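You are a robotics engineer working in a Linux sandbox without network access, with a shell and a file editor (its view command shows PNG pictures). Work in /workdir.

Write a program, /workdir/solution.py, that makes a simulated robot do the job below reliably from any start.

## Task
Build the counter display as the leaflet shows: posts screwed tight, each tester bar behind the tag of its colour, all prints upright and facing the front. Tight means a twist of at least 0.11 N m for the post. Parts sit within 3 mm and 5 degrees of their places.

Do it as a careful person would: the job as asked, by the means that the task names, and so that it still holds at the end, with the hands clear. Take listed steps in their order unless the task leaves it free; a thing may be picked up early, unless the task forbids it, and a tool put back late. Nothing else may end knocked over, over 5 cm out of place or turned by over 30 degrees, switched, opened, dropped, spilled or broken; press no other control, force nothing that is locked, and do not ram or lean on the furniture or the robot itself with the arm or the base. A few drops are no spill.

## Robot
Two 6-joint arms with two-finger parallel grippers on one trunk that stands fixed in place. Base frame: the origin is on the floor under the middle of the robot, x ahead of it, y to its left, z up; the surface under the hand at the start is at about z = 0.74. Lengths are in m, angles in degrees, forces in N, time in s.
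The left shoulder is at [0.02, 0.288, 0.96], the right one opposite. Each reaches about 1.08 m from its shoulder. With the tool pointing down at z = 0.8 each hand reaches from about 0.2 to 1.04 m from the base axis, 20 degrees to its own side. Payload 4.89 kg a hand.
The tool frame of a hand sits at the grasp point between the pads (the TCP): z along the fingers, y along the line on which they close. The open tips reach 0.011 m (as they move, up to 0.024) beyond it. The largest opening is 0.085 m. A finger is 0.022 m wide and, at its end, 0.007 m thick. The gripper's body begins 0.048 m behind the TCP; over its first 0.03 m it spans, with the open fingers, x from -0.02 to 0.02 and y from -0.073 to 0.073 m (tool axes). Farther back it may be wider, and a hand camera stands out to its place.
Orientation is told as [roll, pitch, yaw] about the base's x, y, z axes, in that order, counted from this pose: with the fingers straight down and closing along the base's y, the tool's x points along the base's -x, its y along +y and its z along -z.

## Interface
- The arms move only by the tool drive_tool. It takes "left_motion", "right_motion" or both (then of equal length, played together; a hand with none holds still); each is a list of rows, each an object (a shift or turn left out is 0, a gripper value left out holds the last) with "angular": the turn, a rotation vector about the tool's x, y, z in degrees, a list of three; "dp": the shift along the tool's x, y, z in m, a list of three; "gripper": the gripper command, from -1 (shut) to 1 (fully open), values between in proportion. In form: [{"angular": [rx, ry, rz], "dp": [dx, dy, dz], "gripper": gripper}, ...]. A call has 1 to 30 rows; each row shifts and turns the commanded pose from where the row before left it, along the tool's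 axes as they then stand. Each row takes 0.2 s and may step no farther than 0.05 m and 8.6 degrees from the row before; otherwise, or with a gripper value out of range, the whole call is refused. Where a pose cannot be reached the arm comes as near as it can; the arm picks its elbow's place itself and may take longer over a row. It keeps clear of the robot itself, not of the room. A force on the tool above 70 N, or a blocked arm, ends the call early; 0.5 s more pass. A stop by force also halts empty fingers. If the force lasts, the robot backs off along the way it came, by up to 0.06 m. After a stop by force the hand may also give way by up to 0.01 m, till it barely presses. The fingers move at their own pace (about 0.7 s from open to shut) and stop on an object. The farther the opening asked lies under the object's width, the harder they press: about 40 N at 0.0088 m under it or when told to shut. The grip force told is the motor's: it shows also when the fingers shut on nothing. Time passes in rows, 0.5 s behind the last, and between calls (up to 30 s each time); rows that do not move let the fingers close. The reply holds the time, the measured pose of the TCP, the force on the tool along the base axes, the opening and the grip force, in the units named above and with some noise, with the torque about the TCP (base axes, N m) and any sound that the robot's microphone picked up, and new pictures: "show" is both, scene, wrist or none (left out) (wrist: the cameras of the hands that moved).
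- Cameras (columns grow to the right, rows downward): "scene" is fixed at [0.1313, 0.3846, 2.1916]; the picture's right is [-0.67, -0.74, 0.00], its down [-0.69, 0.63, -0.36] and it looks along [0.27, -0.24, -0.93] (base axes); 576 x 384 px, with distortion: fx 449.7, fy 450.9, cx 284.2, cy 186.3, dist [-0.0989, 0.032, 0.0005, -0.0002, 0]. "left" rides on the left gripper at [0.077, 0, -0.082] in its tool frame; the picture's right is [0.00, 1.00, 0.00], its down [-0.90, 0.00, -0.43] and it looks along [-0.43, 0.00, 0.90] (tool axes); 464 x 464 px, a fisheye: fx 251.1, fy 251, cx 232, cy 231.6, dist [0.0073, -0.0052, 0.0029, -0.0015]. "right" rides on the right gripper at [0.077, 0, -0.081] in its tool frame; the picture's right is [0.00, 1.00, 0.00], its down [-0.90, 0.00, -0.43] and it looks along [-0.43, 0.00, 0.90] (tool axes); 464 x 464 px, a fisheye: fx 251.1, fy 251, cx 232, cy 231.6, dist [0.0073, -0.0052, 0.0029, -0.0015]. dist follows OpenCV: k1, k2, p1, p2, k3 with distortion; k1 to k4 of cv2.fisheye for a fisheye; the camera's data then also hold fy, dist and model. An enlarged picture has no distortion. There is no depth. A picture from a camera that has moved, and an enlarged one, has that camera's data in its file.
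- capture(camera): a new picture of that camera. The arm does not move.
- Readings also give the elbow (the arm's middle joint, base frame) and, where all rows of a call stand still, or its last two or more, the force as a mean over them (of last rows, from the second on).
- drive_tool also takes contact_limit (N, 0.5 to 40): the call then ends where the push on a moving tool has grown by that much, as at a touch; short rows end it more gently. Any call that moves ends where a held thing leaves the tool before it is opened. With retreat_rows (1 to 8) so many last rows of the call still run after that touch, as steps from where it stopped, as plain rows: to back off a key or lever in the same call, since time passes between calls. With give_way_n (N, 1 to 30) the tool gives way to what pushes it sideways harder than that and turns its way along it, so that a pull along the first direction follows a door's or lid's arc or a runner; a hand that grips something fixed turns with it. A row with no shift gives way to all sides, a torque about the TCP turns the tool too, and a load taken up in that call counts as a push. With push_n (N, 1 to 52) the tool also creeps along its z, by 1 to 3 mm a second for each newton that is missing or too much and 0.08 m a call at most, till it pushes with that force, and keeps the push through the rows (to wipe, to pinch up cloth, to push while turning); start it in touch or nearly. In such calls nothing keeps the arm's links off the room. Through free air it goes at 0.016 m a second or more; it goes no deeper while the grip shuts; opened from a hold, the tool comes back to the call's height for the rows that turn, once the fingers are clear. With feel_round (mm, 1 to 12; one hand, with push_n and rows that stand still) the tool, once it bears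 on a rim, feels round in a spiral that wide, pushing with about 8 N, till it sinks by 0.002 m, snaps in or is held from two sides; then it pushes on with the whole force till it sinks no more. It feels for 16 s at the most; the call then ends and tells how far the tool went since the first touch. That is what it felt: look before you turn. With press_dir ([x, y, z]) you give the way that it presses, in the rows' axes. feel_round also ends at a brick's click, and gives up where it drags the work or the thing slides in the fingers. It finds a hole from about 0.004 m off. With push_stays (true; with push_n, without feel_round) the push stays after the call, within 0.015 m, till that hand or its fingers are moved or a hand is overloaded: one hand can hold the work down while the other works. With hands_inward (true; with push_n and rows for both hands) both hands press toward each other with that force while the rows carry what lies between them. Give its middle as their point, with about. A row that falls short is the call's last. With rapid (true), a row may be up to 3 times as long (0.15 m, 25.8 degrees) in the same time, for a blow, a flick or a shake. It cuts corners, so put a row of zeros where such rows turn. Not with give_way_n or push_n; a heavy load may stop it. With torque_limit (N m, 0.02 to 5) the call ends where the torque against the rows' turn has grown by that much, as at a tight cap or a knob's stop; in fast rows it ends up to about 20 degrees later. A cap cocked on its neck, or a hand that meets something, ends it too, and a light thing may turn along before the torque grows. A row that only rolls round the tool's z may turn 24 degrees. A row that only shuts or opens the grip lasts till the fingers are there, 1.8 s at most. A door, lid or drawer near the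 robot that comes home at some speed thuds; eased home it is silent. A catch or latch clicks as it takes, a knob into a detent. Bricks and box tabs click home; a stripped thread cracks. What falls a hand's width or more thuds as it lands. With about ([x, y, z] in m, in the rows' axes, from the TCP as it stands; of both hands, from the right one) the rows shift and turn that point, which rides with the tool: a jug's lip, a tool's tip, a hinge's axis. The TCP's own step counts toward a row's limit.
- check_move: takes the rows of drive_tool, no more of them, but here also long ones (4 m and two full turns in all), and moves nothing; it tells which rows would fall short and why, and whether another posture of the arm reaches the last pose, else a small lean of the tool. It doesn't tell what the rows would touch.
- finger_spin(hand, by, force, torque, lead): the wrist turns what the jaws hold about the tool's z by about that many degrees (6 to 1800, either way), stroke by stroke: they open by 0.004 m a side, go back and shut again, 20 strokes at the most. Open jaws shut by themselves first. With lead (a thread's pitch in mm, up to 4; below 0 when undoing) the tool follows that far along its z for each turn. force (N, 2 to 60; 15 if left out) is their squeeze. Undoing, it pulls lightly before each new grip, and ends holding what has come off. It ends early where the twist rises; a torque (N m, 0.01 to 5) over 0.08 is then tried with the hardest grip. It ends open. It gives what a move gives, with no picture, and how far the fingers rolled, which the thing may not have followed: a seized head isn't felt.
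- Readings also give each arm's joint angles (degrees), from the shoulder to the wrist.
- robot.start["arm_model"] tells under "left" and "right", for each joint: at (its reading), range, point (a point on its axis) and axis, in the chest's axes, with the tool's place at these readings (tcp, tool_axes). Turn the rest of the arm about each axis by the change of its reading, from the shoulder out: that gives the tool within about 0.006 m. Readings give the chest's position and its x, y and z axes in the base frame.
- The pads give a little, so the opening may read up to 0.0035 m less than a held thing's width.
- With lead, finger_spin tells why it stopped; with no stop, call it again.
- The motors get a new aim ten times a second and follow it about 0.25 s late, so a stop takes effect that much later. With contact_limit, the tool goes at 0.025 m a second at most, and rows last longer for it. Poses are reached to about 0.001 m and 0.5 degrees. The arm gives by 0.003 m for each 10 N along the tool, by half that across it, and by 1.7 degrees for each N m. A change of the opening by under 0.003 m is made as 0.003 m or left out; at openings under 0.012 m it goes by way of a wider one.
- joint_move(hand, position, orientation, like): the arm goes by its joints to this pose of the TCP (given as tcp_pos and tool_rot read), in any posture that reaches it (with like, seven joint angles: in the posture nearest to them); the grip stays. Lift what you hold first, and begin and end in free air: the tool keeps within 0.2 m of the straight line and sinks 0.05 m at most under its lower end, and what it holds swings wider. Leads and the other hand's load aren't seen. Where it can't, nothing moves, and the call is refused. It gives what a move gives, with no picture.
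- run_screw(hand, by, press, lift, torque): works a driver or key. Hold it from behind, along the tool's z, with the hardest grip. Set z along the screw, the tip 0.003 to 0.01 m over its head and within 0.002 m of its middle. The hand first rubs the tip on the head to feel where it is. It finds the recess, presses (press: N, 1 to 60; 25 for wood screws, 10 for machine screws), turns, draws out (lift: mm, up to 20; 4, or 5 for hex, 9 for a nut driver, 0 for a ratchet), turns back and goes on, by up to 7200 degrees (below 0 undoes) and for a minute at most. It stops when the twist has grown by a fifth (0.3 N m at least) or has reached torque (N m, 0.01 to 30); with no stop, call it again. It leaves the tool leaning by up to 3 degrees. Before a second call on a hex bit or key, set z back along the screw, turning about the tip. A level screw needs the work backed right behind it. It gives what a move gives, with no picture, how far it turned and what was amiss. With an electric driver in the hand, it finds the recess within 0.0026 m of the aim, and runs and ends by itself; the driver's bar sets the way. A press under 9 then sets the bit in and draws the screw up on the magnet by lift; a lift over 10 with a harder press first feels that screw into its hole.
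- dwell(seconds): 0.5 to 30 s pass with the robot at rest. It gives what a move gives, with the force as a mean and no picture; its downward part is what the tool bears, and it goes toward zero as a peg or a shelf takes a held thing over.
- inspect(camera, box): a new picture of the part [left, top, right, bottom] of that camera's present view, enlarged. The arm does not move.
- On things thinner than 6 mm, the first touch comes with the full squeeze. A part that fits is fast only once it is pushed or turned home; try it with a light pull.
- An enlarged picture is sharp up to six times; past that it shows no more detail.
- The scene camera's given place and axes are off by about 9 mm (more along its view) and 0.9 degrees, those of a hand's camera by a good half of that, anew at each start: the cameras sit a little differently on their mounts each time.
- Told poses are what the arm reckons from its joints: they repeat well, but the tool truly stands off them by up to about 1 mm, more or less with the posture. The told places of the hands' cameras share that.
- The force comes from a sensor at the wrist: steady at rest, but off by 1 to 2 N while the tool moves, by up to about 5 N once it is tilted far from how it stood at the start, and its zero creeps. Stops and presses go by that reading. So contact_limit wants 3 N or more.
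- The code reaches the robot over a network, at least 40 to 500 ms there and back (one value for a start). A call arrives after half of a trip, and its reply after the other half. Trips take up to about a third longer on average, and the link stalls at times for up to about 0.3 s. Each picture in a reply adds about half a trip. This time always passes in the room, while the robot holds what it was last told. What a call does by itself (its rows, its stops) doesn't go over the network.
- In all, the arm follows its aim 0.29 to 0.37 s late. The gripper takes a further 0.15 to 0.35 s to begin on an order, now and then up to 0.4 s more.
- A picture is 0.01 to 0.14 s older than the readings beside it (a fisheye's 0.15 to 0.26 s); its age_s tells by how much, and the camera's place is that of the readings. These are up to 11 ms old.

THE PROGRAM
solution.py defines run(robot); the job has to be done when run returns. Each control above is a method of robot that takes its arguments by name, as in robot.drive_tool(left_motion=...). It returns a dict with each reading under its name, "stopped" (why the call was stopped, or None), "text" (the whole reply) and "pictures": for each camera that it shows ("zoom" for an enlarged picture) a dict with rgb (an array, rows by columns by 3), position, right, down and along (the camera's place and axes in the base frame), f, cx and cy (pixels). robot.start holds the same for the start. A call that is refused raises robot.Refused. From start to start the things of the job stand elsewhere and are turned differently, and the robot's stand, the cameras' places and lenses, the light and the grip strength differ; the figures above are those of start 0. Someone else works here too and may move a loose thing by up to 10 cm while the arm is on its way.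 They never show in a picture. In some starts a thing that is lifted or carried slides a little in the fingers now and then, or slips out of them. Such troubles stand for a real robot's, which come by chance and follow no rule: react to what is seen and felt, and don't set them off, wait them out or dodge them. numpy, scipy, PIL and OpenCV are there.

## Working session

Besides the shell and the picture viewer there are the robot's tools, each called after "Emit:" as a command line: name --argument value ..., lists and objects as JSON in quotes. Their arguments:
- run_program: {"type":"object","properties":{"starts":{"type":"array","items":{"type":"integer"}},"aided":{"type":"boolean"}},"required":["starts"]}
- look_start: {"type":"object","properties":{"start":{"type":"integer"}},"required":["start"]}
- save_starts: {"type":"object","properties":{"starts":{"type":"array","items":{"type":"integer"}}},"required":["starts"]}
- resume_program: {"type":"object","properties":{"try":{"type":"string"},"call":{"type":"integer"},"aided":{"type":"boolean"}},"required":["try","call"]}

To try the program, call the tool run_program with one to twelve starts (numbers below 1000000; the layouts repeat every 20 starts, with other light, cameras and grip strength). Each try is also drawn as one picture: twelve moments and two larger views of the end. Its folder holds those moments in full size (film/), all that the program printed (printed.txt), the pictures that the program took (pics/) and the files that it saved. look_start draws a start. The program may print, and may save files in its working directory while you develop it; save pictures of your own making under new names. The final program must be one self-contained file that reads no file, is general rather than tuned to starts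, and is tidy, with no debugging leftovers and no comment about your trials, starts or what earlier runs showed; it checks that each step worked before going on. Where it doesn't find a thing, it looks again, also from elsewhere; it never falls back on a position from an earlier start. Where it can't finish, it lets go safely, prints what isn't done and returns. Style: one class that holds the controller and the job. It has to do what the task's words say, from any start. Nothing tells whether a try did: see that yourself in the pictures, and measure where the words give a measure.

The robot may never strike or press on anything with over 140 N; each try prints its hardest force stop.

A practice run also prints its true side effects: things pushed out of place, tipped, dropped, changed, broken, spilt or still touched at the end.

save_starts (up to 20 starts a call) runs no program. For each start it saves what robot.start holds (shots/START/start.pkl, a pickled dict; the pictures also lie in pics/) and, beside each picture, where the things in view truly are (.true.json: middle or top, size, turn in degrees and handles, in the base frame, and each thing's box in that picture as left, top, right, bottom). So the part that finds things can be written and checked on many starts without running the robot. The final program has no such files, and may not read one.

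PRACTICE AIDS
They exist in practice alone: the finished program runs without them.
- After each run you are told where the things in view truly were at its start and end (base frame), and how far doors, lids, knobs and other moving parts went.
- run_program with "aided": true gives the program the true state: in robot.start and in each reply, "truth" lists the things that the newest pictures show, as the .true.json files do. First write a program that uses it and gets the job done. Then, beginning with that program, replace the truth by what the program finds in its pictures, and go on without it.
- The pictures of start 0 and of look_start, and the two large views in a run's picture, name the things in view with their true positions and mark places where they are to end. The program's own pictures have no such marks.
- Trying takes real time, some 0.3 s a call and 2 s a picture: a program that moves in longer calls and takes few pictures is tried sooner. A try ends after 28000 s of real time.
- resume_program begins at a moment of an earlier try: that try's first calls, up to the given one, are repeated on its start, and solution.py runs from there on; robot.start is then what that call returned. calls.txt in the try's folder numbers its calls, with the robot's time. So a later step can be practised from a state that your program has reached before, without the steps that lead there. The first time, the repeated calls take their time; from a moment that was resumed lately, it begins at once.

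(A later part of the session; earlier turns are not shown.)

```bash
cd /workdir; cat src/d_fit.py
```

```text
    # ------------------------------------------------------------------ fitting shapes to pictures

    def likeness(self, view, colour):
        """How much each pixel looks like this colour, from 0 to 1."""
        if colour not in view.likeness:
            near, far, slack, dark, light = COLOURS[colour]
            offset, run = view.hues[..., :2] - near, np.subtract(far, near)
            share = np.clip(offset @ run / (run @ run), 0, 1)
            miss = ((offset - share[..., None] * run) ** 2).sum(2) / slack ** 2
            tone = view.hues[..., 2]
            view.likeness[colour] = np.exp(-0.5 * (miss + ((tone - np.clip(tone, dark, light)) / 0.2) ** 2))
        return view.likeness[colour]

    def others(self, part, *ignored):
        """Boxes of the things whose places are known, but for this one, its members and those named."""
        return self.placed_boxes([t for t in self.things if not any(t is own for own in (part, *part.members, *ignored))])

    def sights(self, views, part):
        """The views, each with a coarse map of how far it sees before the gripper or a thing other than the part."""
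        result = []
        for view in views:
            held, (poses, half) = self.held[view.hand], gripper_boxes(view.width)
            known = self.others(part, held) + ([self.load(held, view.tool @ held.hold)] if held and held is not part else [])
            eye, rays = view.camera[:3, 3], view.rays @ view.camera[:3, :3].T
            depth = np.float32(9 * (view.rays[..., 2] > np.cos(61 * DEG)))
            for pose, size in zip(*joined(known + [(view.tool @ poses[:-1], half[:-1])])):
                away, reach = np.linalg.norm(pose[:3, 3] - eye), np.linalg.norm(size)
                near = rays @ (pose[:3, 3] - eye) > (np.sqrt(away ** 2 - reach ** 2) if away > reach else -1)
                depth[near] = np.minimum(depth[near], ray_box(eye, rays[near], pose, size))
            result.append((view, cv2.erode(depth, np.ones((2, 2)), anchor=(0, 0))))
        return result

    def sample(self, sight, points):
        """Pixels of points, their rows and columns, their distances, and which are in free view."""
        view, depth = sight
        pixels, distance = project(view, points)
        column, row = np.moveaxis(np.clip(pixels + 0.5, 0, view.limit).astype(int), -1, 0)
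        inside = ((pixels > 3) & (pixels < view.limit - 3)).all(-1)
        return pixels, (row, column), distance, inside & (depth[row // 4, column // 4] > distance - 0.003)

    def unhidden(self, shape, pose, eye):
        """Which of a shape's edge samples the shape's other pieces don't hide."""
        points = outline(shape, pose, eye)[0]
        free = np.ones(len(points), bool)
        for index, (box, half) in enumerate(zip(*shape.boxes)):
            hidden = ray_box(points, unit(eye - points), pose @ box, half - 0.3 * MM) < np.inf
            free &= ~hidden | (shape.owner == index)
        return free

    def colour_fit(self, part, poses, sights, chosen=slice(None)):
        """For each pose, how well the part's faces show their colours."""
        shape, match, seen = part.shape, 0, 0
        spots = carry(poses, shape.spot[chosen])
        facing = shape.facing[chosen] @ np.swapaxes(poses[:, :3, :3], 1, 2)
        for sight in sights:
            view = sight[0]
            _, at, distance, free = self.sample(sight, spots)
            weight = free * np.maximum(((view.camera[:3, 3] - spots) * facing).sum(-1) / distance, 0)
            for colour in set(shape.colour[chosen]):
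                image = self.likeness(view, part.colour if colour == "own" else colour)
                match = match + (weight * (shape.colour[chosen] == colour) * image[at]).sum(1)
            seen = seen + weight.sum(1)
        return match / (seen + 0.01 * len(spots[0]))

    def rate(self, part, poses, sights, blur, count=None, like=None, coloured=True):
        """For each pose, from 0 to 1, how well the pictures show the part there, give or take the blur.

        Where all poses are like a given one, hidden edges don't count, and those of a rare direction count more.
        """
        shape, edge, seen, halo, rims = part.shape, 0, 0, 0, 1e-6
        for sight in sights:
            view, eye = sight[0], sight[0].camera[:3, 3]
            points, along, out, shows, rim = outline(shape, poses, eye, count)
            pixels, at, distance, free = self.sample(sight, points)
            if like is not None:
                free &= self.unhidden(shape, like, eye)[:count]
            run = project(view, points + MM * along)[0] - pixels
            direction = np.round(np.arctan2(run[..., 0], -run[..., 1]) * 8 / np.pi).astype(int) % 8
            scale = view.focal[0] / distance
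            weight = (shows & free) * np.minimum(np.linalg.norm(run, axis=-1) / (MM * scale), 1)
            weight *= np.where(rim, 1, 0.5)
            if like is not None:
                crowd = np.bincount(direction[0], weight[0], 8) @ np.cos((np.arange(8)[:, None] - direction[0]) * np.pi / 8) ** 8
                rarity = 1 / (crowd + 0.1 * weight[0].sum() + 1)
                weight = weight * rarity * weight[0].sum() / (weight[0] @ rarity + 1e-9)
            miss = view.edge_distance[(direction, *at)] / np.maximum(blur * scale, 1.2)
            edge, seen = edge + (weight * np.exp(-0.5 * miss ** 2)).sum(1), seen + weight.sum(1)
            beside = self.sample(sight, points + (0.003 + blur) * out)[1]
            weight = weight * (rim & (shape.owner[:count] >= 0))
            halo = halo + (weight * (1 - self.likeness(view, part.colour or shape.colour[0])[beside])).sum(1)
            rims = rims + weight.sum(1)
        edge = edge / (seen + 0.025 * len(sights) * min(points.shape[1], 400))
        if not coloured:
            return 0.75 * edge
        colour = self.colour_fit(part, poses, sights, slice(count))
        self.terms = edge, colour, halo / rims, seen / points.shape[1] / len(sights)  #DEV
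        return edge * (0.3 + 0.7 * np.sqrt(colour)) * (0.7 + 0.3 * halo / rims)

    def varied(self, pose, pivot, changes):
        """The pose, shifted and turned by rows of six numbers along and about the pivot's axes."""
        return pivot @ frame(changes[..., :3], changes[..., 3:]) @ inverse(pivot) @ pose

    def climb(self, part, pose, sights, pivot, spread, rounds=5):
        """The best pose round the given one, by random samples that draw ever closer together."""
        best, spread = np.zeros((1, 6)), np.array(spread, float)
        blur = max(spread[:3].max(), spread[3:].max() * part.shape.size / 3) / 2
        for _ in range(rounds):
            tried = best[self.random.integers(len(best), size=250)] + self.random.normal(size=(250, 6)) * spread
            tried = np.vstack([best, tried])
            scores = self.rate(part, self.varied(pose, pivot, tried), sights, min(blur, 0.005), 140,
                               self.varied(pose, pivot, best[0]))
            best = tried[np.argsort(-scores)[:8]]
            spread, blur = spread * 0.55, blur * 0.6
        return self.varied(pose, pivot, best[0])

    def edge_matches(self, shape, pose, sight, reach):
        """Points of the shape, the picture's edges within so many pixels of them, and the edges' normals."""
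        view, eye = sight[0], sight[0].camera[:3, 3]
        points, along, _, shows, _ = outline(shape, pose, eye)
        pixels, _, distance, free = self.sample(sight, points)
        run = project(view, points + MM * along)[0] - pixels
        keep = (shows & free & self.unhidden(shape, pose, eye)
                & (np.linalg.norm(run, axis=1) > 0.3 * MM * view.focal[0] / distance))
        points, pixels, run = points[keep], pixels[keep], unit(run[keep])
        normal = run[:, ::-1] * (1, -1)
        if not keep.any():
            return np.zeros((0, 3)), pixels, normal
        steps = np.arange(-reach - 1, reach + 1.1, 0.5)
        profile = np.mean([cv2.remap(view.rgb, np.float32((pixels + k * run)[:, None] + steps[:, None] * normal[:, None]),
                                     None, cv2.INTER_CUBIC) for k in (-1.5, 0, 1.5)], axis=0)
        slope = np.linalg.norm(profile[:, 2:] - profile[:, :-2], axis=2)
        before, here, after = slope[:, :-2], slope[:, 1:-1], slope[:, 2:]
        peaks = (here >= before) & (here > after) & (here > view.faint * (profile.mean((1, 2))[:, None] + 25))
        best = np.arange(len(points)), (np.sqrt(here) * peaks * np.exp(-(steps[2:-2] / reach) ** 2)).argmax(1)
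        offset = steps[2:-2][best[1]] + 0.25 * (before - after)[best] / np.minimum(before - 2 * here + after, -1e-6)[best]
        found = peaks[best]
        return carry(inverse(pose), points[found]), (pixels + offset[:, None] * normal)[found], normal[found]

    def solve(self, misses, start):
        """Robust least squares of misses in pixels, each unknown being expected at 0 give or take 1."""
        x = np.array(start, float)
        for _ in range(4):
            miss = misses(x)
            slopes = np.stack([(misses(x + step) - miss) / 0.01 for step in 0.01 * np.eye(len(x))], 1)
            weighted = slopes.T / (1 + (miss / 0.6) ** 2)
            x -= np.linalg.solve(weighted @ slopes + np.eye(len(x)), weighted @ miss + x)
        return x

    def polish(self, part, pose, sights, pivot, spread, reaches=(3, 2, 2)):
        """The pose, expected within the spread of the given one, that puts the edges on the pictures' own."""
        x = np.zeros(6)
        for reach in reaches:
            matches = [self.edge_matches(part.shape, self.varied(pose, pivot, x * spread), s, reach) for s in sights]

            def misses(x):
                moved = self.varied(pose, pivot, x * spread)
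                return np.concatenate([((project(view, carry(moved, points))[0] - pixels) * normals).sum(1)
                                       for (view, _), (points, pixels, normals) in zip(sights, matches)])
            x = self.solve(misses, x)
        return self.varied(pose, pivot, x * spread)

    def score(self, part, pose, sights, coloured=True):
        return self.rate(part, pose[None], sights, 0.5 * MM, None, pose, coloured)[0]

    def middle(self, part, pose=None):
        return carry(part.pose if pose is None else pose, part.shape.middle[None])[0]

    def refine(self, part, pose, sights, pivot, near, far, sinks=()):
        """The pose and its score: the farther from the given one, the better it has to fit. Sinking costs least."""
        starts = [pose] + [self.climb(part, pose, sights, pivot, far * np.repeat([1, turn], 3)) for turn in (0, 1)]
        starts += [self.climb(part, frame(-sink * Z) @ pose, sights, pivot, near / 2, 3) for sink in sinks]
        fits = [self.polish(part, start, sights, pivot, near) for start in starts]

        def worth(fit):
            shift = (self.middle(part, fit) - self.middle(part, pose)) / MM
            sunk = max(-shift[2], 0) * bool(sinks)
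            aside = np.linalg.norm(shift + sunk * Z)
            return (self.score(part, fit, sights, False) - 0.04 * aside ** 2 / (4 + aside) - 0.002 * sunk
                    - 0.007 * min(sunk, 3) - 0.75 * np.linalg.norm(difference(pose, fit)[1]))

        best = max(fits, key=worth)
        return best, self.score(part, best, sights)

    def settle(self, part, pose, sights, shift, turn, lift=1.0, lean=0.2):
        """Refines the pose of a part at rest, known to so many millimetres and degrees; gives its score too."""
        pivot = frame(carry(pose, part.shape.middle[None] * (1, 1, 0))[0])
        far = np.array([shift * MM, shift * MM, lift * MM, lean * DEG, lean * DEG, turn * DEG])
        return self.refine(part, pose, sights, pivot, np.minimum(far, np.repeat([0.002, 1.5 * DEG], 3)), far)

    def guesses(self, part, sights, area, rest):
        """Poses on a grid over the area, turned every way, where the pictures show the part's colour."""
        shape = part.shape
        pitch = 0.003 if shape.size < 0.1 else 0.005
        grid = np.stack(np.meshgrid(np.arange(*area[:2], pitch), np.arange(*area[2:], pitch), [0]), -1).reshape(-1, 3)
        rest = frame(-self.middle(part, rest) * (1, 1, 0)) @ rest
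        spots = carry(rest, shape.spot)
        radius = np.linalg.norm(spots[:, :2], axis=1)
        core = spots[radius < radius.min() + 0.012][:10]
        alike, seen = 0, 0.5
        for sight in sights:
            _, at, distance, free = self.sample(sight, grid[:, None] + core)
            image = np.max([self.likeness(sight[0], part.colour or colour) for colour in set(shape.colour)], axis=0)
            span = int(shape.size * sight[0].focal[0] / np.median(distance)) + 1
            image = cv2.dilate(image, np.ones((5, 5))) * (1 - 0.7 * cv2.blur(image, (span, span)))
            alike, seen = alike + (image[at] * free).sum(1), seen + free.sum(1)
        places = grid[np.argsort(-alike / seen)[:min(3000, (alike / seen > 0.2).sum() + 1)]]
        turns = 1 if radius.max() < 0.012 else int(shape.size * 180) + 12
        return (frame(places)[:, None] @ frame(turn=np.arange(turns)[:, None] / turns * 2 * np.pi * Z) @ rest).reshape(-1, 4, 4)

    def shortlist(self, part, poses, sights, lift, lean, allowed=lambda poses: poses):
        """Out of many rough poses, the three different ones that fit best when improved by so much lift and lean."""
        poses = best_of(poses, 6000, lambda some: self.rate(part, some, sights, 0.004, 30))
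        poses = allowed(best_of(poses, 3000, lambda some: self.rate(part, some, sights, 0.003, 90)))
        spread, found = [0.003, 0.003, lift * MM, lean * DEG, lean * DEG, 0.008 / part.shape.size], []
        while len(poses) and len(found) < 10:
            pose = self.climb(part, poses[0], sights, frame(self.middle(part, poses[0])), spread, 3)
            found.append((pose, self.rate(part, pose[None], sights, 1.5 * MM, like=pose)[0]))
            poses = poses[self.apart(part, poses, poses[0]) > 0.012]
        return [pose for pose, _ in sorted(found, key=lambda entry: -entry[1])[:3]]

    def flips(self, part, pose):
        """The pose, and the part in the same spot but half round each of its axes."""
        return self.varied(pose, pose @ frame(part.shape.middle), np.pi * np.array([[0, 0, 0, *axis] for axis in (0 * Z, Z, Y, X)]))

    def doubt(self, part, pose):
        """What a fit loses for lying where the part was sought in vain."""
        return 0.06 * sum(np.linalg.norm(self.middle(part, pose) - spot) < 0.012 for spot in part.doubts)

    def search(self, part, views, area, astray):
        """The best pose and its score for a part in an area (x and y range), in its stand or astray."""
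        known, sights, rests = self.others(part), self.sights(views, part), self.rests(part, astray)

        def vacant(poses, slack=0.006):
            if not known or part.kind == "base":
                return poses
            return poses[box_gaps(poses[:, None] @ part.shape.boxes[0], part.shape.boxes[1], *joined(known)).min(1) > -slack]

        poses = best_of(np.concatenate([self.guesses(part, sights, area, rest) for rest in rests]),
                        60000 if part.shape.size < 0.1 else 25000, lambda some: self.colour_fit(part, some, sights, slice(14)))
        lift, lean, result = 3 if astray or part.kind == "base" else 1, 2.5 * (part.kind in ("header", "shelf")), (None, 0)
        for pose in self.shortlist(part, poses, sights, lift, lean, vacant):
            for flipped in self.flips(part, pose)[:3]:
                if any(flipped[2, :3] @ rest[2, :3] > 0.9 for rest in rests):
                    fit, score = self.settle(part, flipped, sights, 1.5, 1, lift / 2, max(lean, 0.1))
                    score -= self.doubt(part, fit)
                    sunk = part.kind != "base" and carry(fit, part.shape.corners)[:, 2].min() < self.table - 0.007
                    if score > result[1] and len(vacant(fit[None], 0.003)) and not sunk:
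                        result = fit, score
        return result

    def apart(self, part, poses, pose):
        """The farthest that a corner of the part moves between each of the poses and the one."""
        corners = part.shape.corners * ((0, 0, 1) if part.kind == "post" else 1)
        return np.linalg.norm(carry(poses, corners) - carry(pose, corners), axis=-1).max(-1)

    def calibrate(self, hand, count):
        """Finds how the hand's camera really sits on its mount, from several views of the base."""
        base = self.base
        views = self.viewpoints(hand, carry(base.pose, base.shape.corners), 0.35, count)
        self.keep("calibrate", views)  #DEV
        sights, matches = self.sights(views, base), []
        for sight in sights:
            pose, score = self.settle(base, base.pose, [sight], 7, 1, lift=6, lean=0.5)
            if score > 0.35:
                matches.append((sight[0], *self.edge_matches(base.shape, pose, sight, 2)))
        if len(matches) < 3:
            return False

        def unknowns(x):
            return (self.varied(self.mount[hand], frame(LENS), x[:6] * np.repeat([0.005, 0.6 * DEG], 3)),
                    self.varied(base.pose, frame(base.pose[:3, 3]), x[6:] * [0.02, 0.02, 0.005, 0, 0, 3 * DEG]))

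        def misses(x):
            mount, pose = unknowns(x)
            return np.concatenate([((project(view, carry(pose, points), self.camera(view, mount))[0] - pixels) * normals).sum(1)
                                   for view, points, pixels, normals in matches])
        x = np.zeros(12)
        for _ in range(4):
            x = self.solve(misses, x)
        self.log("  calibrated", hand, x.round(2), np.median(np.abs(misses(x))).round(3), unknowns(x)[1][:3, 3].round(4))  #DEV
        if np.median(np.abs(misses(x))) > 0.3:
            return False
        self.mount[hand], base.pose = unknowns(x)
        self.table = base.pose[2, 3]
        return True
```

```bash
cd /workdir; cat src/e_find.py src/e_trace.py
```

```text
    # ------------------------------------------------------------------ finding things

    def rests(self, part, astray):
        """The part's poses at rest: upright in its stand or, astray, any way up on the table or a board."""
        poses = frame(turn=np.array([0 * Z] + LYING[part.kind] * astray) * DEG)
        level = self.table + (0 if part.kind == "base" else 0.004 if astray else 0.009)
        poses[:, 2, 3] = level - carry(poses, part.shape.corners)[..., 2].min(1)
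        return poses

    def corners_of(self, area, height=0.02):
        return np.array(list(itertools.product(area[:2], area[2:], [self.table + height])))

    def look_over(self, area, count, height=0.02):
        """Pictures of a stretch (x and y range) at a height over the table, taken by the nearer free hand."""
        points = self.corners_of(area, height)
        nearer = "left" if points[:, 1].mean() > 0 else "right"
        hand = OTHER[nearer] if self.held[nearer] else nearer
        self.grip(hand, 0.085)
        views = self.viewpoints(hand, points, 0.2 + 0.4 * np.ptp(points, axis=0).max(), count)
        self.keep("over", views, area=area)  #DEV
        return views

    def seen_as(self, part):
        """What is fitted to the pictures for a part: the base counts as one with the frame built on it."""
        self.built.pose = self.base.pose
        return self.built if part is self.base else part

    def pick_out(self, part, views, area):
        """Finds the part in pictures of an area: by its fellows, in any stand or astray. Tells whether it is there."""
        model, best, examined = self.seen_as(part), (None, FOUND), []
        searches = [(area, False)] * (part.kind != "header") + [(area, True)]
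        fellows = np.array([p.pose for p in self.things if p.kind == part.kind and not (p.lost or p.placed)])
        if len(fellows) > 1:
            spots = fellows[:, :2, 3]
            searches.insert(0, (np.ravel([spots.min(0) - 0.07, spots.max(0) + 0.07], "F"), False))

        def likely(pose, astray):
            """What a pose gains for standing upright, and more so in one row with the fellows."""
            steps = inverse(fellows) @ pose if len(fellows) else np.zeros((0, 4, 4))
            in_row = (np.abs(steps[:, 0, 0]) > np.cos(5 * DEG)) & (np.abs(steps[:, 1:3, 3]).max(1) < 0.007)
            return 0 if astray else 0.3 if in_row.sum() > 1 else 0.06

        for where, astray in searches if views else ():
            pose, score = self.search(model, views, where, astray)
            self.log("  search %s %.2f" % (part.name, score), self.brief(part, pose))  #DEV
            if score < MAYBE or any(np.linalg.norm(self.middle(model, pose) - spot) < 0.004 for spot in examined):
                continue
            examined.append(self.middle(model, pose))
            if astray or score + likely(pose, astray) < SURE:
                where = square(self.middle(model, pose), 0.01 + model.shape.size / 3)
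                pose, score = self.search(model, self.look_over(where, 2) or views, where, astray)
                self.log("  closer %s %.2f" % (part.name, score), self.brief(part, pose))  #DEV
            if score > MAYBE and score + likely(pose, astray) > best[1]:
                best = pose, score + likely(pose, astray)
            if best[1] > SURE:
                break
        if best[0] is not None:
            self.put(part, best[0] @ frame(turn=np.pi * Z * (part.kind in ("tag", "bar") and best[0][0, 0] < 0)))
            part.lost = False
        return not part.lost

    def put(self, part, pose):
        """Notes a part's pose; what has been placed on it goes along."""
        for other in self.things:
            if other.placed and other.carrier is part:
                self.put(other, pose @ inverse(part.pose) @ other.pose)
        part.pose = pose

    def find_base(self):
        """Finds the base, and by it how both cameras sit and where the room ends."""
        base, area = self.base, np.array([0.3, 1.0, -0.4, 0.5])
        self.unseen = [boxes_of([(0, 2, -2, 2, 0, self.table + 0.22)], 1)]
        views = list(self.first_view.values())
        for shift in (0, 0.1, -0.1, 0.2, None):
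            pose, score = max((self.search(base, [view], area, False) for view in views),
                              key=lambda fit: fit[1], default=(None, 0))
            self.log("  base %.2f" % score, self.brief(base, pose))  #DEV
            if score > SURE:
                break
            if shift is None:
                raise RuntimeError("the base is nowhere to be seen")
            views = self.look_over(np.array([0.4, 0.9, shift - 0.2, shift + 0.3]), 1)
        base.pose, base.lost, origin = pose, False, frame(pose[:3, 3])
        self.wall = origin[1, 3] + KEEP_OUT[0][2] * MM
        keep_out, unseen = boxes_of(KEEP_OUT), boxes_of([(-400, 400, -600, 600, 0, 110), (-400, 400, -600, -300, 0, 220)])
        self.room[1:] = [(origin @ keep_out[0], keep_out[1])]
        self.unseen = [(origin @ unseen[0], unseen[1])]
        for hand in SIDE:
            for attempt in range(4):
                if self.calibrate(hand, 4 + attempt):
                    break
                self.locate(base)
            else:
                raise RuntimeError(f"the {hand} camera doesn't show the base clearly")

    def sweep(self, parts, first):
        """Looks for these parts zone by zone: at first each only where it is likely, else everywhere."""
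        for zone, kinds in ZONES:
            missing = [p for p in parts if p.lost and (p.kind in kinds or not first)]
            if missing:
                area = np.multiply(zone, MM) + np.repeat(self.base.pose[:2, 3], 2)
                views = self.look_over(area, 3 if first else 4)
                for part in sorted(missing, key=lambda p: -p.shape.size):
                    self.pick_out(part, views, area)

    def survey(self):
        """Finds all the parts."""
        for first in (True, False):
            self.sweep(self.things[1:], first)
        self.unseen = []

    def locate(self, part):
        """Finds a part again that isn't where it was, first nearby and then all over the table."""
        part.lost, unseen = True, self.unseen
        shape, middle = self.seen_as(part).shape, self.middle(self.base if part.pose is None else part)
        top = self.table + np.ptp(shape.corners[:, 2]) + 0.01
        self.unseen = unseen + [boxes_of([(*square(middle, 0.1 + shape.size / 2), 0, top)], 1)]
        try:
            if part.before and self.trace(part):
                return
            for reach in (0.12, 0.2):
                if self.pick_out(part, self.look_over(square(middle, reach + shape.size / 6), 3), square(middle, reach)):
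                    return
            if self.DROP: raise RuntimeError("nowhere")  #DEV
            if part is not self.base:
                self.sweep([part], False)
        finally:
            self.unseen = unseen
        if part.lost:
            raise RuntimeError(f"the {part.name} is nowhere to be seen")

    def close_views(self, hand, points):
        """A wide picture and one enlarged on those of the points that lie nearest to the tool's axis."""
        tool = self.tool(hand)
        local = np.clip(carry(inverse(tool), points), (-0.06, -0.045, 0), (0.055, 0.045, 1))
        return [self.photograph(hand), self.photograph(hand, carry(tool, local))]

    def follow(self, part, views):
        """Updates the pose of a part at rest from close pictures; tells whether they show it."""
        model, loose = self.seen_as(part), (part.askew or part.kind in ("header", "shelf")) and not part.placed
        pose, score = self.settle(model, part.pose, self.sights(views, model), 3, 1.5, 1.3, 1 if loose else 0.2)
        found = score > (MAYBE if loose and part.askew else SEEN)
        self.log("  follow %s %.2f" % (part.name, score), self.change(part, part.pose, pose), self.error(part, pose))  #DEV
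        if found:
            self.put(part, pose)
        return found

    def follow_hold(self, part, views):
        """Updates how the part sits between the pads; tells whether the pictures show it there."""
        tool = views[-1].tool
        near = np.array([1.5 * MM, 0.8 * MM, 1.5 * MM, 0.4 * DEG, 1.5 * DEG, 0.4 * DEG])
        sinks = [sink * MM for sink in (3, 6, 9, 13, 17, 21, 25) if sink * MM < 0.2 * part.shape.size]
        pose, score = self.refine(part, tool @ part.hold, self.sights(views, part), tool @ frame(0.015 * Z),
                                  near, near * (2, 1, 2, 1, 4, 1), sinks)
        self.log("  hold %s %.2f" % (part.name, score), self.change(part, part.pose, pose), self.error(part, pose))  #DEV
        if score > MAYBE:
            part.pose, part.hold = pose, inverse(tool) @ pose
        return score > MAYBE

    # ------------------------------------------------------------------ tracing a part that has fallen

    def watch(self, part):
        """Takes overviews of the part's way to its place, to compare with if it should fall."""
        ends = np.array([self.middle(part), self.middle(part, self.place(part))])[:, :2]
        area = np.ravel([ends.min(0) - 0.13, ends.max(0) + 0.13], "F")
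        part.before = Record(pose=part.pose, area=area, views=self.look_over(area, 3))

    def look_again(self, before):
        """Takes the same overviews anew."""
        views = []
        for view in before.views:
            self.park(OTHER[view.hand])
            self.grip(view.hand, 0.085)
            self.travel(view.hand, view.tool)
            views.append(self.photograph(view.hand, self.corners_of(before.area)))
        return views

    def novelty(self, part, old, new):
        """How much each pixel of a picture differs from an older one, from 0 to 1; NaN where the part was then."""
        rays = new.rays @ new.camera[:3, :3].T
        floor = new.camera[:3, 3] + rays * (new.camera[2, 3] - self.table) / np.maximum(-rays[..., 2:], 0.3)
        warp = cv2.resize(np.float32(project(old, floor)[0]), new.hues.shape[1::-1])
        then, around = cv2.remap(old.hues, warp, None, cv2.INTER_LINEAR), np.ones((3, 3))
        then += np.median(new.hues - then, axis=(0, 1))
        excess = (new.hues - np.clip(new.hues, cv2.erode(then, around), cv2.dilate(then, around))) / (0.05, 0.05, 0.22)
        vacated = np.zeros(then.shape[:2], np.uint8)
        for corners in carry(part.before.pose, part.shape.corners).reshape(-1, 8, 3):
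            cv2.fillConvexPoly(vacated, cv2.convexHull(np.int32(project(new, corners)[0].round())), 1)
        return np.where(cv2.dilate(vacated, around, iterations=3), np.nan, 1 - np.exp(-(excess ** 2).sum(2)))

    def new_space(self, part, views):
        """Cells over the table, and how surely each holds something new; NaN where too few pictures show it."""
        x0, x1, y0, y1 = part.before.area + (-0.15, 0.15, -0.15, 0.15)
        cells = np.moveaxis(np.mgrid[x0:x1:CELL, y0:y1:CELL, self.table + CELL / 2:self.table + 0.33:CELL], 0, -1)
        least, seen = np.ones(cells.shape[:3]), 0
        for old, sight in zip(part.before.views, self.sights(views, part)):
            _, at, _, free = self.sample(sight, cells)
            novelty = np.where(free, self.novelty(part, old, sight[0])[at], np.nan)
            least, seen = np.fmin(least, novelty), seen + np.isfinite(novelty)
        return cells, np.where((seen > 1) | (least < 0.3), least, np.nan)

    def filling(self, part, origin, space, lump):
        """Poses, turned any way, in which the part fills a lump of the new space."""
        shape, pick = part.shape, self.random.integers
        space = np.pad(ndimage.maximum_filter(np.nan_to_num(space, nan=0.5), 2), 1)
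        probes = np.concatenate([shape.spot[:20], shape.point[:20]])

        def fill(poses, step=1):
            index = np.clip((carry(poses, probes[::step]) - origin) / CELL + 2, 0, np.array(space.shape) - 1)
            return space[tuple(np.moveaxis(index.astype(int), -1, 0))].mean(1)

        yaws = frame(turn=np.arange(90)[:, None] * 4 * DEG * Z)
        level = (yaws[:, None] @ frame(turn=np.array([0 * Z, 90 * X, -90 * X, 90 * Y, -90 * Y, 180 * Y]) * DEG)).reshape(-1, 4, 4)
        result = []
        for turns in (level, frame(turn=Rotation.random(20000, random_state=self.random).as_rotvec())):
            poses = turns[pick(len(turns), size=600000)]
            poses[:, :3, 3] = 0
            anchors = carry(poses, shape.spot[pick(len(shape.spot), size=(len(poses), 1))])[:, 0]
            poses[:, :3, 3] = lump[pick(len(lump), size=len(poses))] - anchors
            poses = best_of(best_of(poses, 40000, lambda some: fill(some, 4)), 6000, fill)
            for spread in (0.005, 0.003):
                steps = self.random.normal(size=(2, 12, len(poses), 3)) * spread
                middle = frame(shape.middle)
                tried = poses @ middle @ frame(steps[0], steps[1] * 2 / shape.size * (turns is not level)) @ inverse(middle)
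                poses = tried[np.argmax([fill(some) for some in tried], axis=0), np.arange(len(poses))]
                result.append(poses)
        return np.concatenate(result), fill

    def fit_lump(self, part, views, origin, space, lump):
        """The part's best pose in a lump of the new space, and its score."""
        sights, (poses, fill) = self.sights(views, part), self.filling(part, origin, space, lump)
        lean, fits = min(0.008 / part.shape.size / DEG, 6), []
        for pose in self.shortlist(part, poses, sights, 3, lean):
            for flipped in self.flips(part, pose):
                fit, score = self.settle(part, flipped, sights, 1.5, lean / 2, 1.5, lean / 2)
                fits.append((fit, score * (0.5 + 0.5 * fill(fit[None])[0]) - self.doubt(part, fit)))
        return max(fits, key=lambda fit: fit[1])

    def lumps(self, cells, space):
        """The few largest lumps of new space, as their cells."""
        solid = space > 0.6
        labels = ndimage.label(ndimage.maximum_filter(solid, 4))[0] * solid
        sizes = np.bincount(labels[solid], minlength=1)
        return [cells[labels == label] for label in np.argsort(-sizes)[:3] if sizes[label] > 8]

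    def trace(self, part):
        """Finds the part, however it lies, where the overviews have changed. Tells whether it is there."""
        overviews, unseen, best = self.look_again(part.before), self.unseen, (None, MAYBE)
        self.keep("before", part.before.views, part=part.name, pose=part.before.pose, area=part.before.area)  #DEV
        self.keep("again", overviews, part=part.name)  #DEV
        cells, space = self.new_space(part, overviews)
        lumps = self.lumps(cells, space)
        self.unseen = [boxes_of([np.ravel([lump.min(0), lump.max(0)], "F")], 1) for lump in lumps]
        for lump in lumps:
            middle = (lump.min(0) + lump.max(0)) / 2
            views = self.look_over(square(middle, 0.02 + part.shape.size / 2), 4, middle[2] - self.table)
            pose, score = self.fit_lump(part, views or overviews, cells[0, 0, 0], space, lump)
            self.log("  trace %s %.2f" % (part.name, score), len(lump), self.brief(part, pose), self.error(part, pose))  #DEV
            best = max(best, (pose, score), key=lambda fit: fit[1])
            if best[1] > SEEN:
                break
        self.unseen = unseen
        if best[0] is not None:
            part.pose, part.lost, part.askew = best[0], False, True
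        return not part.lost
```

```bash
cd /workdir; cat src/f_grasp.py
```

```text
    # ------------------------------------------------------------------ choosing grasps

    def place(self, part):
        """Where the part goes when it is put in; a post stands on its thread until it is screwed down."""
        return part.carrier.pose @ frame(THREAD * Z * (part.kind == "post")) @ part.seat

    def hover(self, part):
        """Where the part is held to line it up: over its place, or before it if it would hide the posts."""
        return self.place(part) @ frame(np.array([-45 * (part.kind == "header"), 0, FITS[part.kind][0] + 18]) * MM)

    def alternatives(self, part, picking):
        """Turns of the part that make no difference to a grasp, or that the closing jaws make up for."""
        if part.kind == "post":
            return frame(turn=np.arange(0, 360, 30)[:, None] * DEG * Z), np.zeros(12)
        leans = np.array([0, 4, -4, 8, -8] if picking and part.kind == "shelf" else [0])
        middle = frame(part.shape.middle)
        return middle @ frame(turn=leans[:, None] * DEG * Y) @ inverse(middle), np.abs(leans) * 0.2

    def released(self, grasp):
        return max(grasp.width + 0.005, 0.0125)

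    def options(self, hand, part, grasps, picking):
        """For each grasp, its cost where the part is picked up or put in, and the part's best turn for it."""
        pose = part.pose if picking else self.place(part)
        turns, extra = self.alternatives(part, picking)
        floor = carry(pose, part.shape.corners)[:, 2].min()
        obstacles = joined([self.obstacles(part), boxes_of([(0, 2, -2, 2, 0, floor)], 1)])
        tools = pose @ turns[:, None] @ np.array([grasp.tool for grasp in grasps])
        widths = np.array([grasp.width + 0.008 if picking else self.released(grasp) for grasp in grasps])
        costs = np.full(tools.shape[:2], np.inf)
        for width in set(widths):
            some = tools[:, widths == width].reshape(-1, 4, 4)
            path = [some, some @ frame(-0.03 * Z), some @ frame(-STANDOFF * Z), frame(0.04 * Z) @ some]
            gaps = np.min([self.clearance(hand, poses, width, obstacles) for poses in path], axis=0)
            _, roll, housings = self.arm(hand, some)
            cost = (4 * (1 + some[:, 2, 2]) + 120 * np.maximum(0.003 - gaps, 0) + np.maximum(np.abs(roll) - 1.4, 0)
                    + 6 * np.maximum(np.linalg.norm(housings[:, 2] - HUB[hand], axis=1) - 0.74, 0)
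                    + 10 * np.maximum(-SIDE[hand] * some[:, 1, 3] - 0.22, 0))
            costs[:, widths == width] = np.where(gaps > 0.3 * MM, cost, np.inf).reshape(len(turns), -1)
        costs += extra[:, None]
        return costs.min(0), turns[costs.argmin(0)]

    def plan_pick(self, part):
        """The hand, the grasp and the part's turn with which it is best taken to its place."""
        grasps, obstacles = self.grasps[part.kind], self.obstacles(part)
        picks = {hand: self.options(hand, part, grasps, True) for hand in SIDE}
        puts = {hand: self.options(hand, part, grasps, False) for hand in SIDE}
        choices = [(grasp.cost + picks[hand][0][i] + min(puts[hand][0][i], 9) + 0.3 * part.tried.count((hand, i)), hand, i)
                   for hand in SIDE for i, grasp in enumerate(grasps) if picks[hand][0][i] < np.inf]
        for cost, hand, i in sorted(choices)[:60]:
            grasp, turn = grasps[i], picks[hand][1][i]
            tool = part.pose @ turn @ grasp.tool
            if puts[hand][0][i] < np.inf:
                onward = self.hover(part) @ puts[hand][1][i]
            else:
                onward = self.plan_handover(hand, part, grasp, puts[OTHER[hand]][0])[0]
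            if (onward is not None
                    and self.route(hand, self.tool(hand), tool @ frame(-STANDOFF * Z), grasp.width + 0.02, self.obstacles())
                    and self.route(hand, frame(0.03 * Z) @ tool, onward @ grasp.tool, grasp.width, obstacles,
                                   self.load(part, inverse(grasp.tool)))):
                self.log("  plan", part.name, hand, "cost %.1f" % cost, "width", grasp.width, "along", grasp.tool[:3, 2].round(2), (grasp.tool[:3, 3] / MM).round())  #DEV
                part.tried.append((hand, i))
                return hand, grasp, turn
        raise RuntimeError(f"no hand can take the {part.name} to its place")

    def plan_handover(self, giver, part, grasp, puts):
        """The part's pose in the air and the other hand's grasp, given that hand's costs at the place."""
        taker, grasps = OTHER[giver], self.grasps[part.kind]
        poses, half = gripper_boxes(grasp.width + 0.008)
        giving = joined([(tool @ poses, half) for tool in (grasp.tool, grasp.tool @ frame(-0.03 * Z))])
        spots = frame([(x, -0.03, self.table + z) for x in (0.45, 0.55) for z in (0.3, 0.38)])
        turns = frame(turn=Rotation.random(700, random_state=1).as_rotvec()) @ frame(-part.shape.middle)
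        airs = (spots[:, None] @ turns).reshape(-1, 4, 4)
        costs, obstacles = puts + [other.cost for other in grasps], self.obstacles(part)
        for i in np.argsort(costs)[:np.isfinite(costs).sum()]:
            other = grasps[i]
            poses, half = gripper_boxes(other.width + 0.016)
            backed = other.tool @ frame(-np.array([0, 0.03, STANDOFF])[:, None] * Z)
            if other.tool[:3, 2] @ grasp.tool[:3, 2] > 0.4 or box_gaps(backed[:, None] @ poses, half, *giving).min() < 0.002:
                continue
            tools = {giver: airs @ grasp.tool, taker: airs @ other.tool}
            worth = 0
            for hand, tool in tools.items():
                good, roll, housings = self.arm(hand, tool)
                good &= self.arm(hand, tool @ frame(-STANDOFF * Z))[0]
                aside = (SIDE[hand] * (housings[..., 1] + 0.03)).min(1)
                worth = worth + np.where(good & (aside > 0.03), 5 * aside - tool[:, 2, 2] - 0.3 * np.abs(roll), -np.inf)
            best = np.argsort(-worth)[:min(40, np.isfinite(worth).sum())]
            gaps = np.minimum(self.clearance(giver, tools[giver][best], grasp.width, obstacles, self.load(part, inverse(grasp.tool))),
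                              self.clearance(taker, tools[taker][best], 0.085, obstacles))
            if (gaps > 0.025).any():
                return airs[best[gaps > 0.025][0]], other
        return None, None

    # ------------------------------------------------------------------ taking and giving

    def stand_off(self, hand, part, grasp, tool):
        """Opens the jaws as far as there is room round the grasp and brings the hand in line with it."""
        obstacles = joined([self.obstacles(part)] + self.other_arm(hand))
        widths = np.minimum(grasp.width + np.array([0.02, 0.014, 0.008]), 0.085)
        gaps = [min(self.clearance(hand, tool[None], width, obstacles)[0], 0.004) for width in widths]
        self.grip(hand, widths[np.argmax(np.array(gaps) > max(gaps) - MM)])
        self.travel(hand, tool @ frame(-STANDOFF * Z))

    def back_off(self, hand, distance=STANDOFF):
        self.drive(hand, self.aim[hand] @ frame(-distance * Z), step=0.015)

    def advance(self, hand, part, tool):
        """Brings the open jaws round the part, or backs off and raises if they meet something."""
        for way in ([tool @ frame(-0.04 * Z), tool], [tool]):
            self.drive(hand, *way, step=0.005, contact_limit=6)
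            if self.offset(hand, tool) < 0.003:
                return
            self.log("  !advance", self.state["stopped"], *[(v / MM).round(1) for v in difference(self.tool(hand), tool)], self.state[hand + "_force"])  #DEV
        self.drive(hand, tool @ frame(-STANDOFF * Z), step=0.015)
        raise RuntimeError(f"the {hand} hand met something on its way to the {part.name}")

    def shut_on(self, hand, part, grasp, pose):
        """Shuts the jaws on the part at this pose, or backs off and raises if they don't hold it."""
        opening = self.width(hand)
        self.grip(hand, 0)
        self.log("  shut", hand, self.width(hand), self.state[hand + "_finger_force"], self.state[hand + "_force"])  #DEV
        if abs(self.width(hand) - grasp.width) > 0.0035 or self.state[hand + "_finger_force"] < 5:
            self.grip(hand, opening)
            self.back_off(hand)
            raise RuntimeError(f"the jaws didn't close on the {part.name}")
        self.held[hand], part.grasp, part.hold = part, grasp, inverse(self.tool(hand)) @ pose

    def let_go(self, hand, width):
        self.held[hand] = None
        self.grip(hand, width)
        self.back_off(hand)

    def approach(self, part, plan):
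        """Brings open jaws round a part at rest, after a last look at it; gives the hand, grasp and turn."""
        for _ in range(5):
            if part.lost:
                self.locate(part)
            hand, grasp, turn = plan(part)
            self.park(OTHER[hand])
            self.stand_off(hand, part, grasp, part.pose @ turn @ grasp.tool)
            expected, views = part.pose, self.close_views(hand, carry(part.pose, part.shape.corners))
            self.keep("approach", views, part=part.name)  #DEV
            part.lost = not self.follow(part, views)
            if not part.lost and self.apart(part, part.pose, expected) < 0.008:
                self.advance(hand, part, part.pose @ turn @ grasp.tool)
                return hand, grasp, turn
        raise RuntimeError(f"the {part.name} isn't seen clearly from near by")

    def pick(self, part):
        """Takes the part and lifts it out of its stand; gives the hand that holds it."""
        if part.lost:
            self.locate(part)
        if not part.before:
            self.watch(part)
        try:
            hand, grasp, turn = self.approach(part, self.plan_pick)
            self.shut_on(hand, part, grasp, part.pose @ turn)
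        except RuntimeError:
            part.doubts += [] if part.lost else [self.middle(part)]
            part.lost = True
            raise
        self.drive(hand, frame(0.03 * Z) @ self.aim[hand], step=0.005, contact_limit=25)
        return hand

    def hand_over(self, giver, part):
        """Passes the part to the other hand, in a grasp with which that can put it in."""
        taker = OTHER[giver]
        self.park(taker)
        self.follow_hold(part, self.close_views(giver, carry(part.pose, part.shape.corners)))
        given = Record(tool=inverse(part.hold), width=part.grasp.width)
        pose, grasp = self.plan_handover(giver, part, given, self.options(taker, part, self.grasps[part.kind], False)[0])
        if pose is None:
            self.set_down(giver)
            raise RuntimeError(f"the {part.name} can't be passed to the {taker} hand")
        self.travel(giver, pose @ given.tool)
        self.follow_hold(part, self.close_views(giver, carry(part.pose, part.shape.corners)))
        self.stand_off(taker, part, grasp, part.pose @ grasp.tool)
        self.keep("handover", self.close_views(taker, carry(part.pose, part.shape.corners)), part=part.name)  #DEV
        self.advance(taker, part, part.pose @ grasp.tool)
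        self.shut_on(taker, part, grasp, part.pose)
        self.let_go(giver, min(given.width + 0.008, 0.085))
        self.park(giver)

    def set_down(self, hand):
        """Lays what the hand holds on a free spot of the table and lets go."""
        part, base = self.held[hand], self.base.pose[:3, 3]
        spots = [base + (x, y, 0) for x in np.arange(-0.2, 0.3, 0.04) for y in np.arange(-0.5, 0.5, 0.04)]
        tools = []
        for rest, yaw in itertools.product(self.rests(part, True), np.arange(4) * np.pi / 2):
            pose = frame(turn=yaw * Z) @ frame(-self.middle(part, rest) * (1, 1, 0)) @ rest
            tools.extend(frame(np.array(spots) * (1, 1, 0) + 0.03 * Z) @ pose @ inverse(part.hold))
        tools = np.array(tools)
        gaps = self.clearance(hand, tools, self.width(hand) + 0.02, self.surroundings(hand), self.load(part, part.hold))
        cost = np.linalg.norm(tools[:, :3, 3] - self.tool(hand)[:3, 3], axis=1) + tools[:, 2, 2] - 50 * gaps
        self.travel(hand, *tools[cost.argsort()[:40:5]])
        self.drive(hand, frame(-0.04 * Z) @ self.aim[hand], step=0.003, contact_limit=5)
        self.let_go(hand, min(self.width(hand) + 0.012, 0.085))
```

```bash
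cd /workdir; cat src/g_job.py src/z_dev.py src/y_tail.py
```

```text
    # ------------------------------------------------------------------ putting parts in

    def line_up(self, hand, part, turn, wary):
        """Holds the part over its place, if wary before it first, and measures both; gives the tool's last pose."""
        earlier = []
        for attempt in range(not wary, 7):
            tool = self.hover(part) @ turn @ inverse(part.hold)
            if not attempt:
                self.travel(hand, frame((-0.055, 0, 0.045)) @ tool, tool)
            elif self.offset(hand, tool) > 0.015:
                self.travel(hand, tool)
            else:
                self.drive(hand, tool, step=0.01)
            views = self.close_views(hand, carry(np.array([part.pose, self.place(part)]), part.shape.corners).reshape(-1, 3))
            self.keep("hover", views, part=part.name, hand=hand)  #DEV
            in_hand = self.follow_hold(part, views)
            if not self.follow(part.carrier, earlier + views):
                earlier = []
                self.locate(self.base)
                self.park(OTHER[hand])
            elif self.apart(part, part.pose, self.hover(part) @ turn) < 0.004 and (in_hand or attempt > 1):
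                return self.place(part) @ turn @ inverse(part.hold)
            elif not attempt:
                earlier = views
        raise RuntimeError(f"the {part.name} can't be lined up with its place")

    def lower_in(self, hand, part, goal, pecks):
        """Lowers the part gently, trying the likeliest spots in turn; tells whether it went in."""
        depth, bite, *play = np.multiply(FITS[part.kind], MM)
        axes, grid = part.carrier.pose[:3, :2], np.stack(np.meshgrid(*[np.linspace(-6, 6, 61)] * 2), -1) * MM
        belief = (1 + ((grid / (0.4 * MM + 0.7 * np.array(play))) ** 2).sum(2)) ** -2.0
        rim = depth + 0.016
        for _ in range(pecks):
            chance = cv2.GaussianBlur(belief, (0, 0), play[0] / (0.3 * MM), sigmaY=play[1] / (0.3 * MM))
            offset = grid.reshape(-1, 2)[chance.argmax()]
            aim = frame(axes @ offset) @ goal
            self.drive(hand, frame((rim + 0.0015) * Z) @ aim, step=0.005)
            self.drive(hand, frame(-0.014 * Z) @ aim, step=0.0015, contact_limit=4)
            miss = difference(goal, self.tool(hand))[0]
            self.log("  peck", (offset / MM).round(1), (miss / MM).round(1), self.state[hand + "_force"])  #DEV
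            if 0.0025 < miss[2] < depth - bite:
                self.drive(hand, frame(-(miss[2] + 0.004) * Z) @ self.aim[hand], step=0.002, contact_limit=10)
                miss = difference(goal, self.tool(hand))[0]
                self.log("  push", (miss / MM).round(1), self.state[hand + "_force"])  #DEV
            if miss[2] < 0.5 * depth:
                return True
            if miss[2] > depth + 0.004:
                part.hold = inverse(self.tool(hand)) @ frame((depth - miss[2]) * Z) @ part.pose
                break
            rim = max(miss[2], depth - 0.001)
            belief *= 1 - 0.85 * np.exp(-(((grid - miss @ axes) / play) ** 4).sum(2))
            if miss[2] < depth - 0.002:
                self.drive(hand, frame((rim - miss[2]) * Z) @ self.aim[hand], step=0.005)
        self.drive(hand, frame(0.015 * Z) @ self.aim[hand], step=0.005)
        return False

    def put_in(self, hand, part, turn):
        """Puts the held part into its seat and lets go."""
        self.park(OTHER[hand])
        self.sabotage(hand, part, turn)  #DEV
        for pecks in (5, 9, 16):
            goal = self.line_up(hand, part, turn, pecks > 5 or part.kind in ("cheek", "shelf"))
            if self.lower_in(hand, part, goal, pecks):
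                self.let_go(hand, self.released(part.grasp))
                return
        raise RuntimeError(f"the {part.name} doesn't go into its seat")

    def mishaps(self, part):
        """Poses in which the part may have got stuck: on the rim of its seat, with both ends or one."""
        depth, half = FITS[part.kind][0] * MM, part.shape.corners.max(0)
        along = np.eye(3)[half[:2].argmax()]
        ends = frame(np.outer([1, -1], along * half))
        tilts = frame(turn=np.outer([1, -1], np.cross(Z, along)) * depth / (2 * along @ half))
        return part.pose @ np.array([frame(depth * Z), *(ends @ tilts @ inverse(ends))[:2 * (part.kind != "post")]])

    def verdict(self, part, view):
        """The best score of a placed part at its place in one picture, and the best pose and score off it."""
        before = part.carrier.pose
        self.follow(part.carrier, [view])
        sights, home, astray = self.sights([view], part), 0, (part.pose, 0)
        for start in (part.pose, *self.mishaps(part)):
            pose, score = self.settle(part, start, sights, 1, 1, 1, 1)
            shifts = carry(pose, part.shape.corners) - carry(part.pose, part.shape.corners)
            if np.abs([*shifts[:, 2], *shifts.mean(0) / 2]).max() < 0.4 * FITS[part.kind][0] * MM:
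                home = max(home, score)
            elif score > astray[1]:
                astray = pose, score
        self.log("  seated %s %.2f %.2f" % (part.name, home, astray[1]), self.change(part, part.pose, astray[0]), self.error(part, part.pose))  #DEV
        self.put(part.carrier, before)
        return home, astray

    def seated(self, hand, part, raised):
        """Whether pictures from the side show the part, let go of, at its place or so far above it."""
        part.pose, part.placed = part.carrier.pose @ frame(raised * Z) @ part.seat, True
        facing, distance, views, verdicts = Y if part.kind == "cheek" else X, 0.19 + 0.3 * part.shape.size, [], []
        self.grip(hand, 0.085)
        for count, least, lead in ((1, SEEN, 0.03), (2, SEEN, 0), (3, MAYBE, -0.04)):
            views = self.viewpoints(hand, carry(part.pose, part.shape.corners), distance, count, facing, views)
            if not views:
                raise RuntimeError(f"the {part.name} can't be looked at")
            self.keep("seated", views[-1:], part=part.name)  #DEV
            verdicts.append(self.verdict(part, views[-1]))
            home, off = np.mean([(home, astray[1]) for home, astray in verdicts], axis=0)
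            if home > max(least, off + lead):
                return True
        part.pose = max((astray for _, astray in verdicts), key=lambda fit: fit[1])[0]
        part.lost, part.askew = off < FOUND, True
        return False

    def plan_spin(self, post):
        """The hand and turn that take the post straight from above."""
        upright = [g for g in self.grasps["post"] if g.tool[2, 2] < -0.999][:1]
        options = {hand: self.options(hand, post, upright, True) for hand in SIDE}
        hand = min(SIDE, key=lambda hand: options[hand][0][0] - 2 * SIDE[hand] * post.pose[1, 3])
        if options[hand][0][0] == np.inf:
            raise RuntimeError("no hand reaches the post from above")
        return hand, upright[0], options[hand][1][0]

    def screw_down(self, post):
        """Turns a post that stands on its stud until it is tight, and checks that it has come down."""
        hand = self.approach(post, self.plan_spin)[0]
        for _ in range(5):
            self.state = self.robot.finger_spin(hand=hand, by=1800, lead=1.25, torque=TWIST)
            self.log("  spin", self.state.get("fingers rolled"), self.state["stopped"], self.tool(hand)[:3, 3].round(4))  #DEV
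            tight = "rose to the torque" in (self.state["stopped"] or "")
            if tight:
                break
        self.aim[hand] = self.tool(hand)
        self.let_go(hand, 0.045)
        if not (self.seated(hand, post, 0) and tight):
            post.placed = not post.lost
            raise RuntimeError("the post isn't down and tight")

    # ------------------------------------------------------------------ the job

    def install(self, part):
        """Takes one part on from wherever it is until it sits in its place."""
        if self.base.lost:
            self.locate(self.base)
        if not part.placed:
            hand = self.holder(part) or self.pick(part)
            for _ in SIDE:
                costs, turns = self.options(hand, part, [part.grasp], False)
                if costs[0] < np.inf:
                    break
                self.hand_over(hand, part)
                hand = OTHER[hand]
            self.put_in(hand, part, turns[0])
            if not self.seated(hand, part, THREAD * (part.kind == "post")):
                part.placed = False
                raise RuntimeError(f"the {part.name} doesn't sit in its place")
        if part.kind == "post":
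            self.screw_down(part)
        if part.carrier is self.base:
            self.built.members.append(part)
            self.built.shape = assemble([(self.base.shape, 0 * Z)]
                                        + [(t.shape, t.seat[:3, 3] / MM) for t in self.built.members[1:]])

    def choose(self, part):
        """Gives this place the one of its like parts that lies nearest to it."""
        alike = [p for p in self.things if p.name == part.name and not (p.placed or p.lost)]
        other = min(alike, key=lambda p: np.linalg.norm(self.middle(p) - self.place(part)[:3, 3]), default=part)
        part.pose, part.lost, other.pose, other.lost = other.pose, other.lost, part.pose, part.lost

    def persist(self, tries, step, *arguments):
        """Carries out a step, beginning it again after each mishap; raises if it can't be done."""
        for remaining in reversed(range(tries)):
            try:
                return step(*arguments)
            except (RuntimeError, self.robot.Refused) as trouble:
                self.log("  TROUBLE", trouble)  #DEV
                self.troubles = getattr(self, "troubles", 0) + 1 + 2 * ("nowhere" in str(trouble))  #DEV
                if self.troubles > 4: raise  #DEV
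                if not remaining:
                    raise

    def leave(self):
        """Lets go of everything safely and takes both hands out of the way."""
        for hand in SIDE:
            try:
                if self.held[hand]:
                    self.set_down(hand)
                self.park(hand)
            except (RuntimeError, self.robot.Refused) as trouble:
                print(f"The {hand} hand stays where it is: {trouble}.")

    def build(self):
        done = 0
        self.keep("start", self.first_view.values())  #DEV
        try:
            self.persist(3, self.find_base)
            self.persist(3, self.survey)
            for part in self.things[1:]:
                self.log("==", part.name)  #DEV
                self.choose(part)
                if self.DROP and part.kind in ("tag", "bar", "post"):  #DEV
                    try: self.persist(8, self.install, part)  #DEV
                    except RuntimeError: self.log("  GIVEN UP", part.name); self.leave()  #DEV
                    continue  #DEV
                self.persist(8, self.install, part)
                done += 1
        except (RuntimeError, self.robot.Refused) as trouble:
            print(f"Stopped: {trouble}. Not done:", ", ".join(part.name for part in self.things[1 + done:]))
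        self.leave()
        self.finish()  #DEV
#DEV{
    def log(self, *args):
        np.set_printoptions(suppress=True)
        import re
        text = re.sub(r" +", " ", " ".join(map(str, args))).replace("[ ", "[").replace(" ]", "]")
        self.lines = getattr(self, "lines", []) + [text]
        with open("log.txt", "a") as f:
            print("%4.0f" % self.state["clock"], text, file=f)

    DROP = 1

    def sabotage(self, hand, part, turn):
        if getattr(part, "dropped", False) or np.random.default_rng().random() >= self.DROP:
            return
        part.dropped, self.troubles = True, 0
        goal = self.hover(part) @ turn @ inverse(part.hold)
        way = self.route(hand, self.tool(hand), goal, self.width(hand), self.surroundings(hand), self.load(part, part.hold))
        if way:
            way = np.concatenate([between(a, b, np.linspace(0, 1, 2 + int(np.linalg.norm(a[:3, 3] - b[:3, 3]) / 0.02))[1:]) for a, b in zip([self.tool(hand)] + way, way)])
            self.drive(hand, *way[:np.random.default_rng().integers(2, len(way) + 1)])
            self.log("  DROP", part.name, self.brief(part, part.pose))
            self.held[hand], part.lost = None, True
            self.grip(hand, self.width(hand) + 0.004)
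            self.grip(hand, 0)
            raise RuntimeError("dropped on purpose")

    def finish(self):
        import time
        print("cpu %.0f pecks %d" % (time.process_time(), sum("peck" in l for l in self.lines)), *[l for l in self.lines if "TROUBLE" in l or "!stop" in l][:6])

    def truth(self, kind):
        names = dict(base="display base", cheek="stepped cheek", post="post", shelf="display shelf", tag="scent tag", bar="tester soap bar", header="header sign")
        return [t for t in self.robot.truth if t["name"] == names[kind]]

    def error(self, part, pose):
        T = self.truth(part.kind)
        if not T:
            return ""
        m = self.middle(part, pose)
        t = min(T, key=lambda t: np.linalg.norm(t["centre"] - m))
        return "| err %s y%s t%s" % (((m - t["centre"]) / MM).round(1), t["yaw"], t["tilt"])

    def brief(self, part, pose):
        if pose is None:
            return ""
        return "%s %s" % ((self.middle(part, pose) / MM).round(1), Rotation.from_matrix(pose[:3, :3]).as_rotvec(degrees=True).round(1))

    def change(self, part, a, b):
        return "%s %s" % (((self.middle(part, b) - self.middle(part, a)) / MM).round(1), np.degrees(difference(a, b)[1]).round(1))

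    def keep(self, name, views, **more):
        import pickle
        data = [dict(hand=v.hand, picture=v.raw, tool=v.tool, width=v.width) for v in views]
        with open("keep.pkl", "ab") as f:
            pickle.dump(dict(name=name, clock=self.state["clock"], views=data, mount=dict(self.mount), wood=dict(self.wood), table=self.table,
                             things=[dict(kind=t.kind, colour=t.colour, pose=t.pose, hold=t.hold, placed=t.placed, lost=t.lost) for t in self.things],
                             truth=self.robot.truth, **more), f)
#DEV}


def run(robot):
    DisplayBuilder(robot).build()
```

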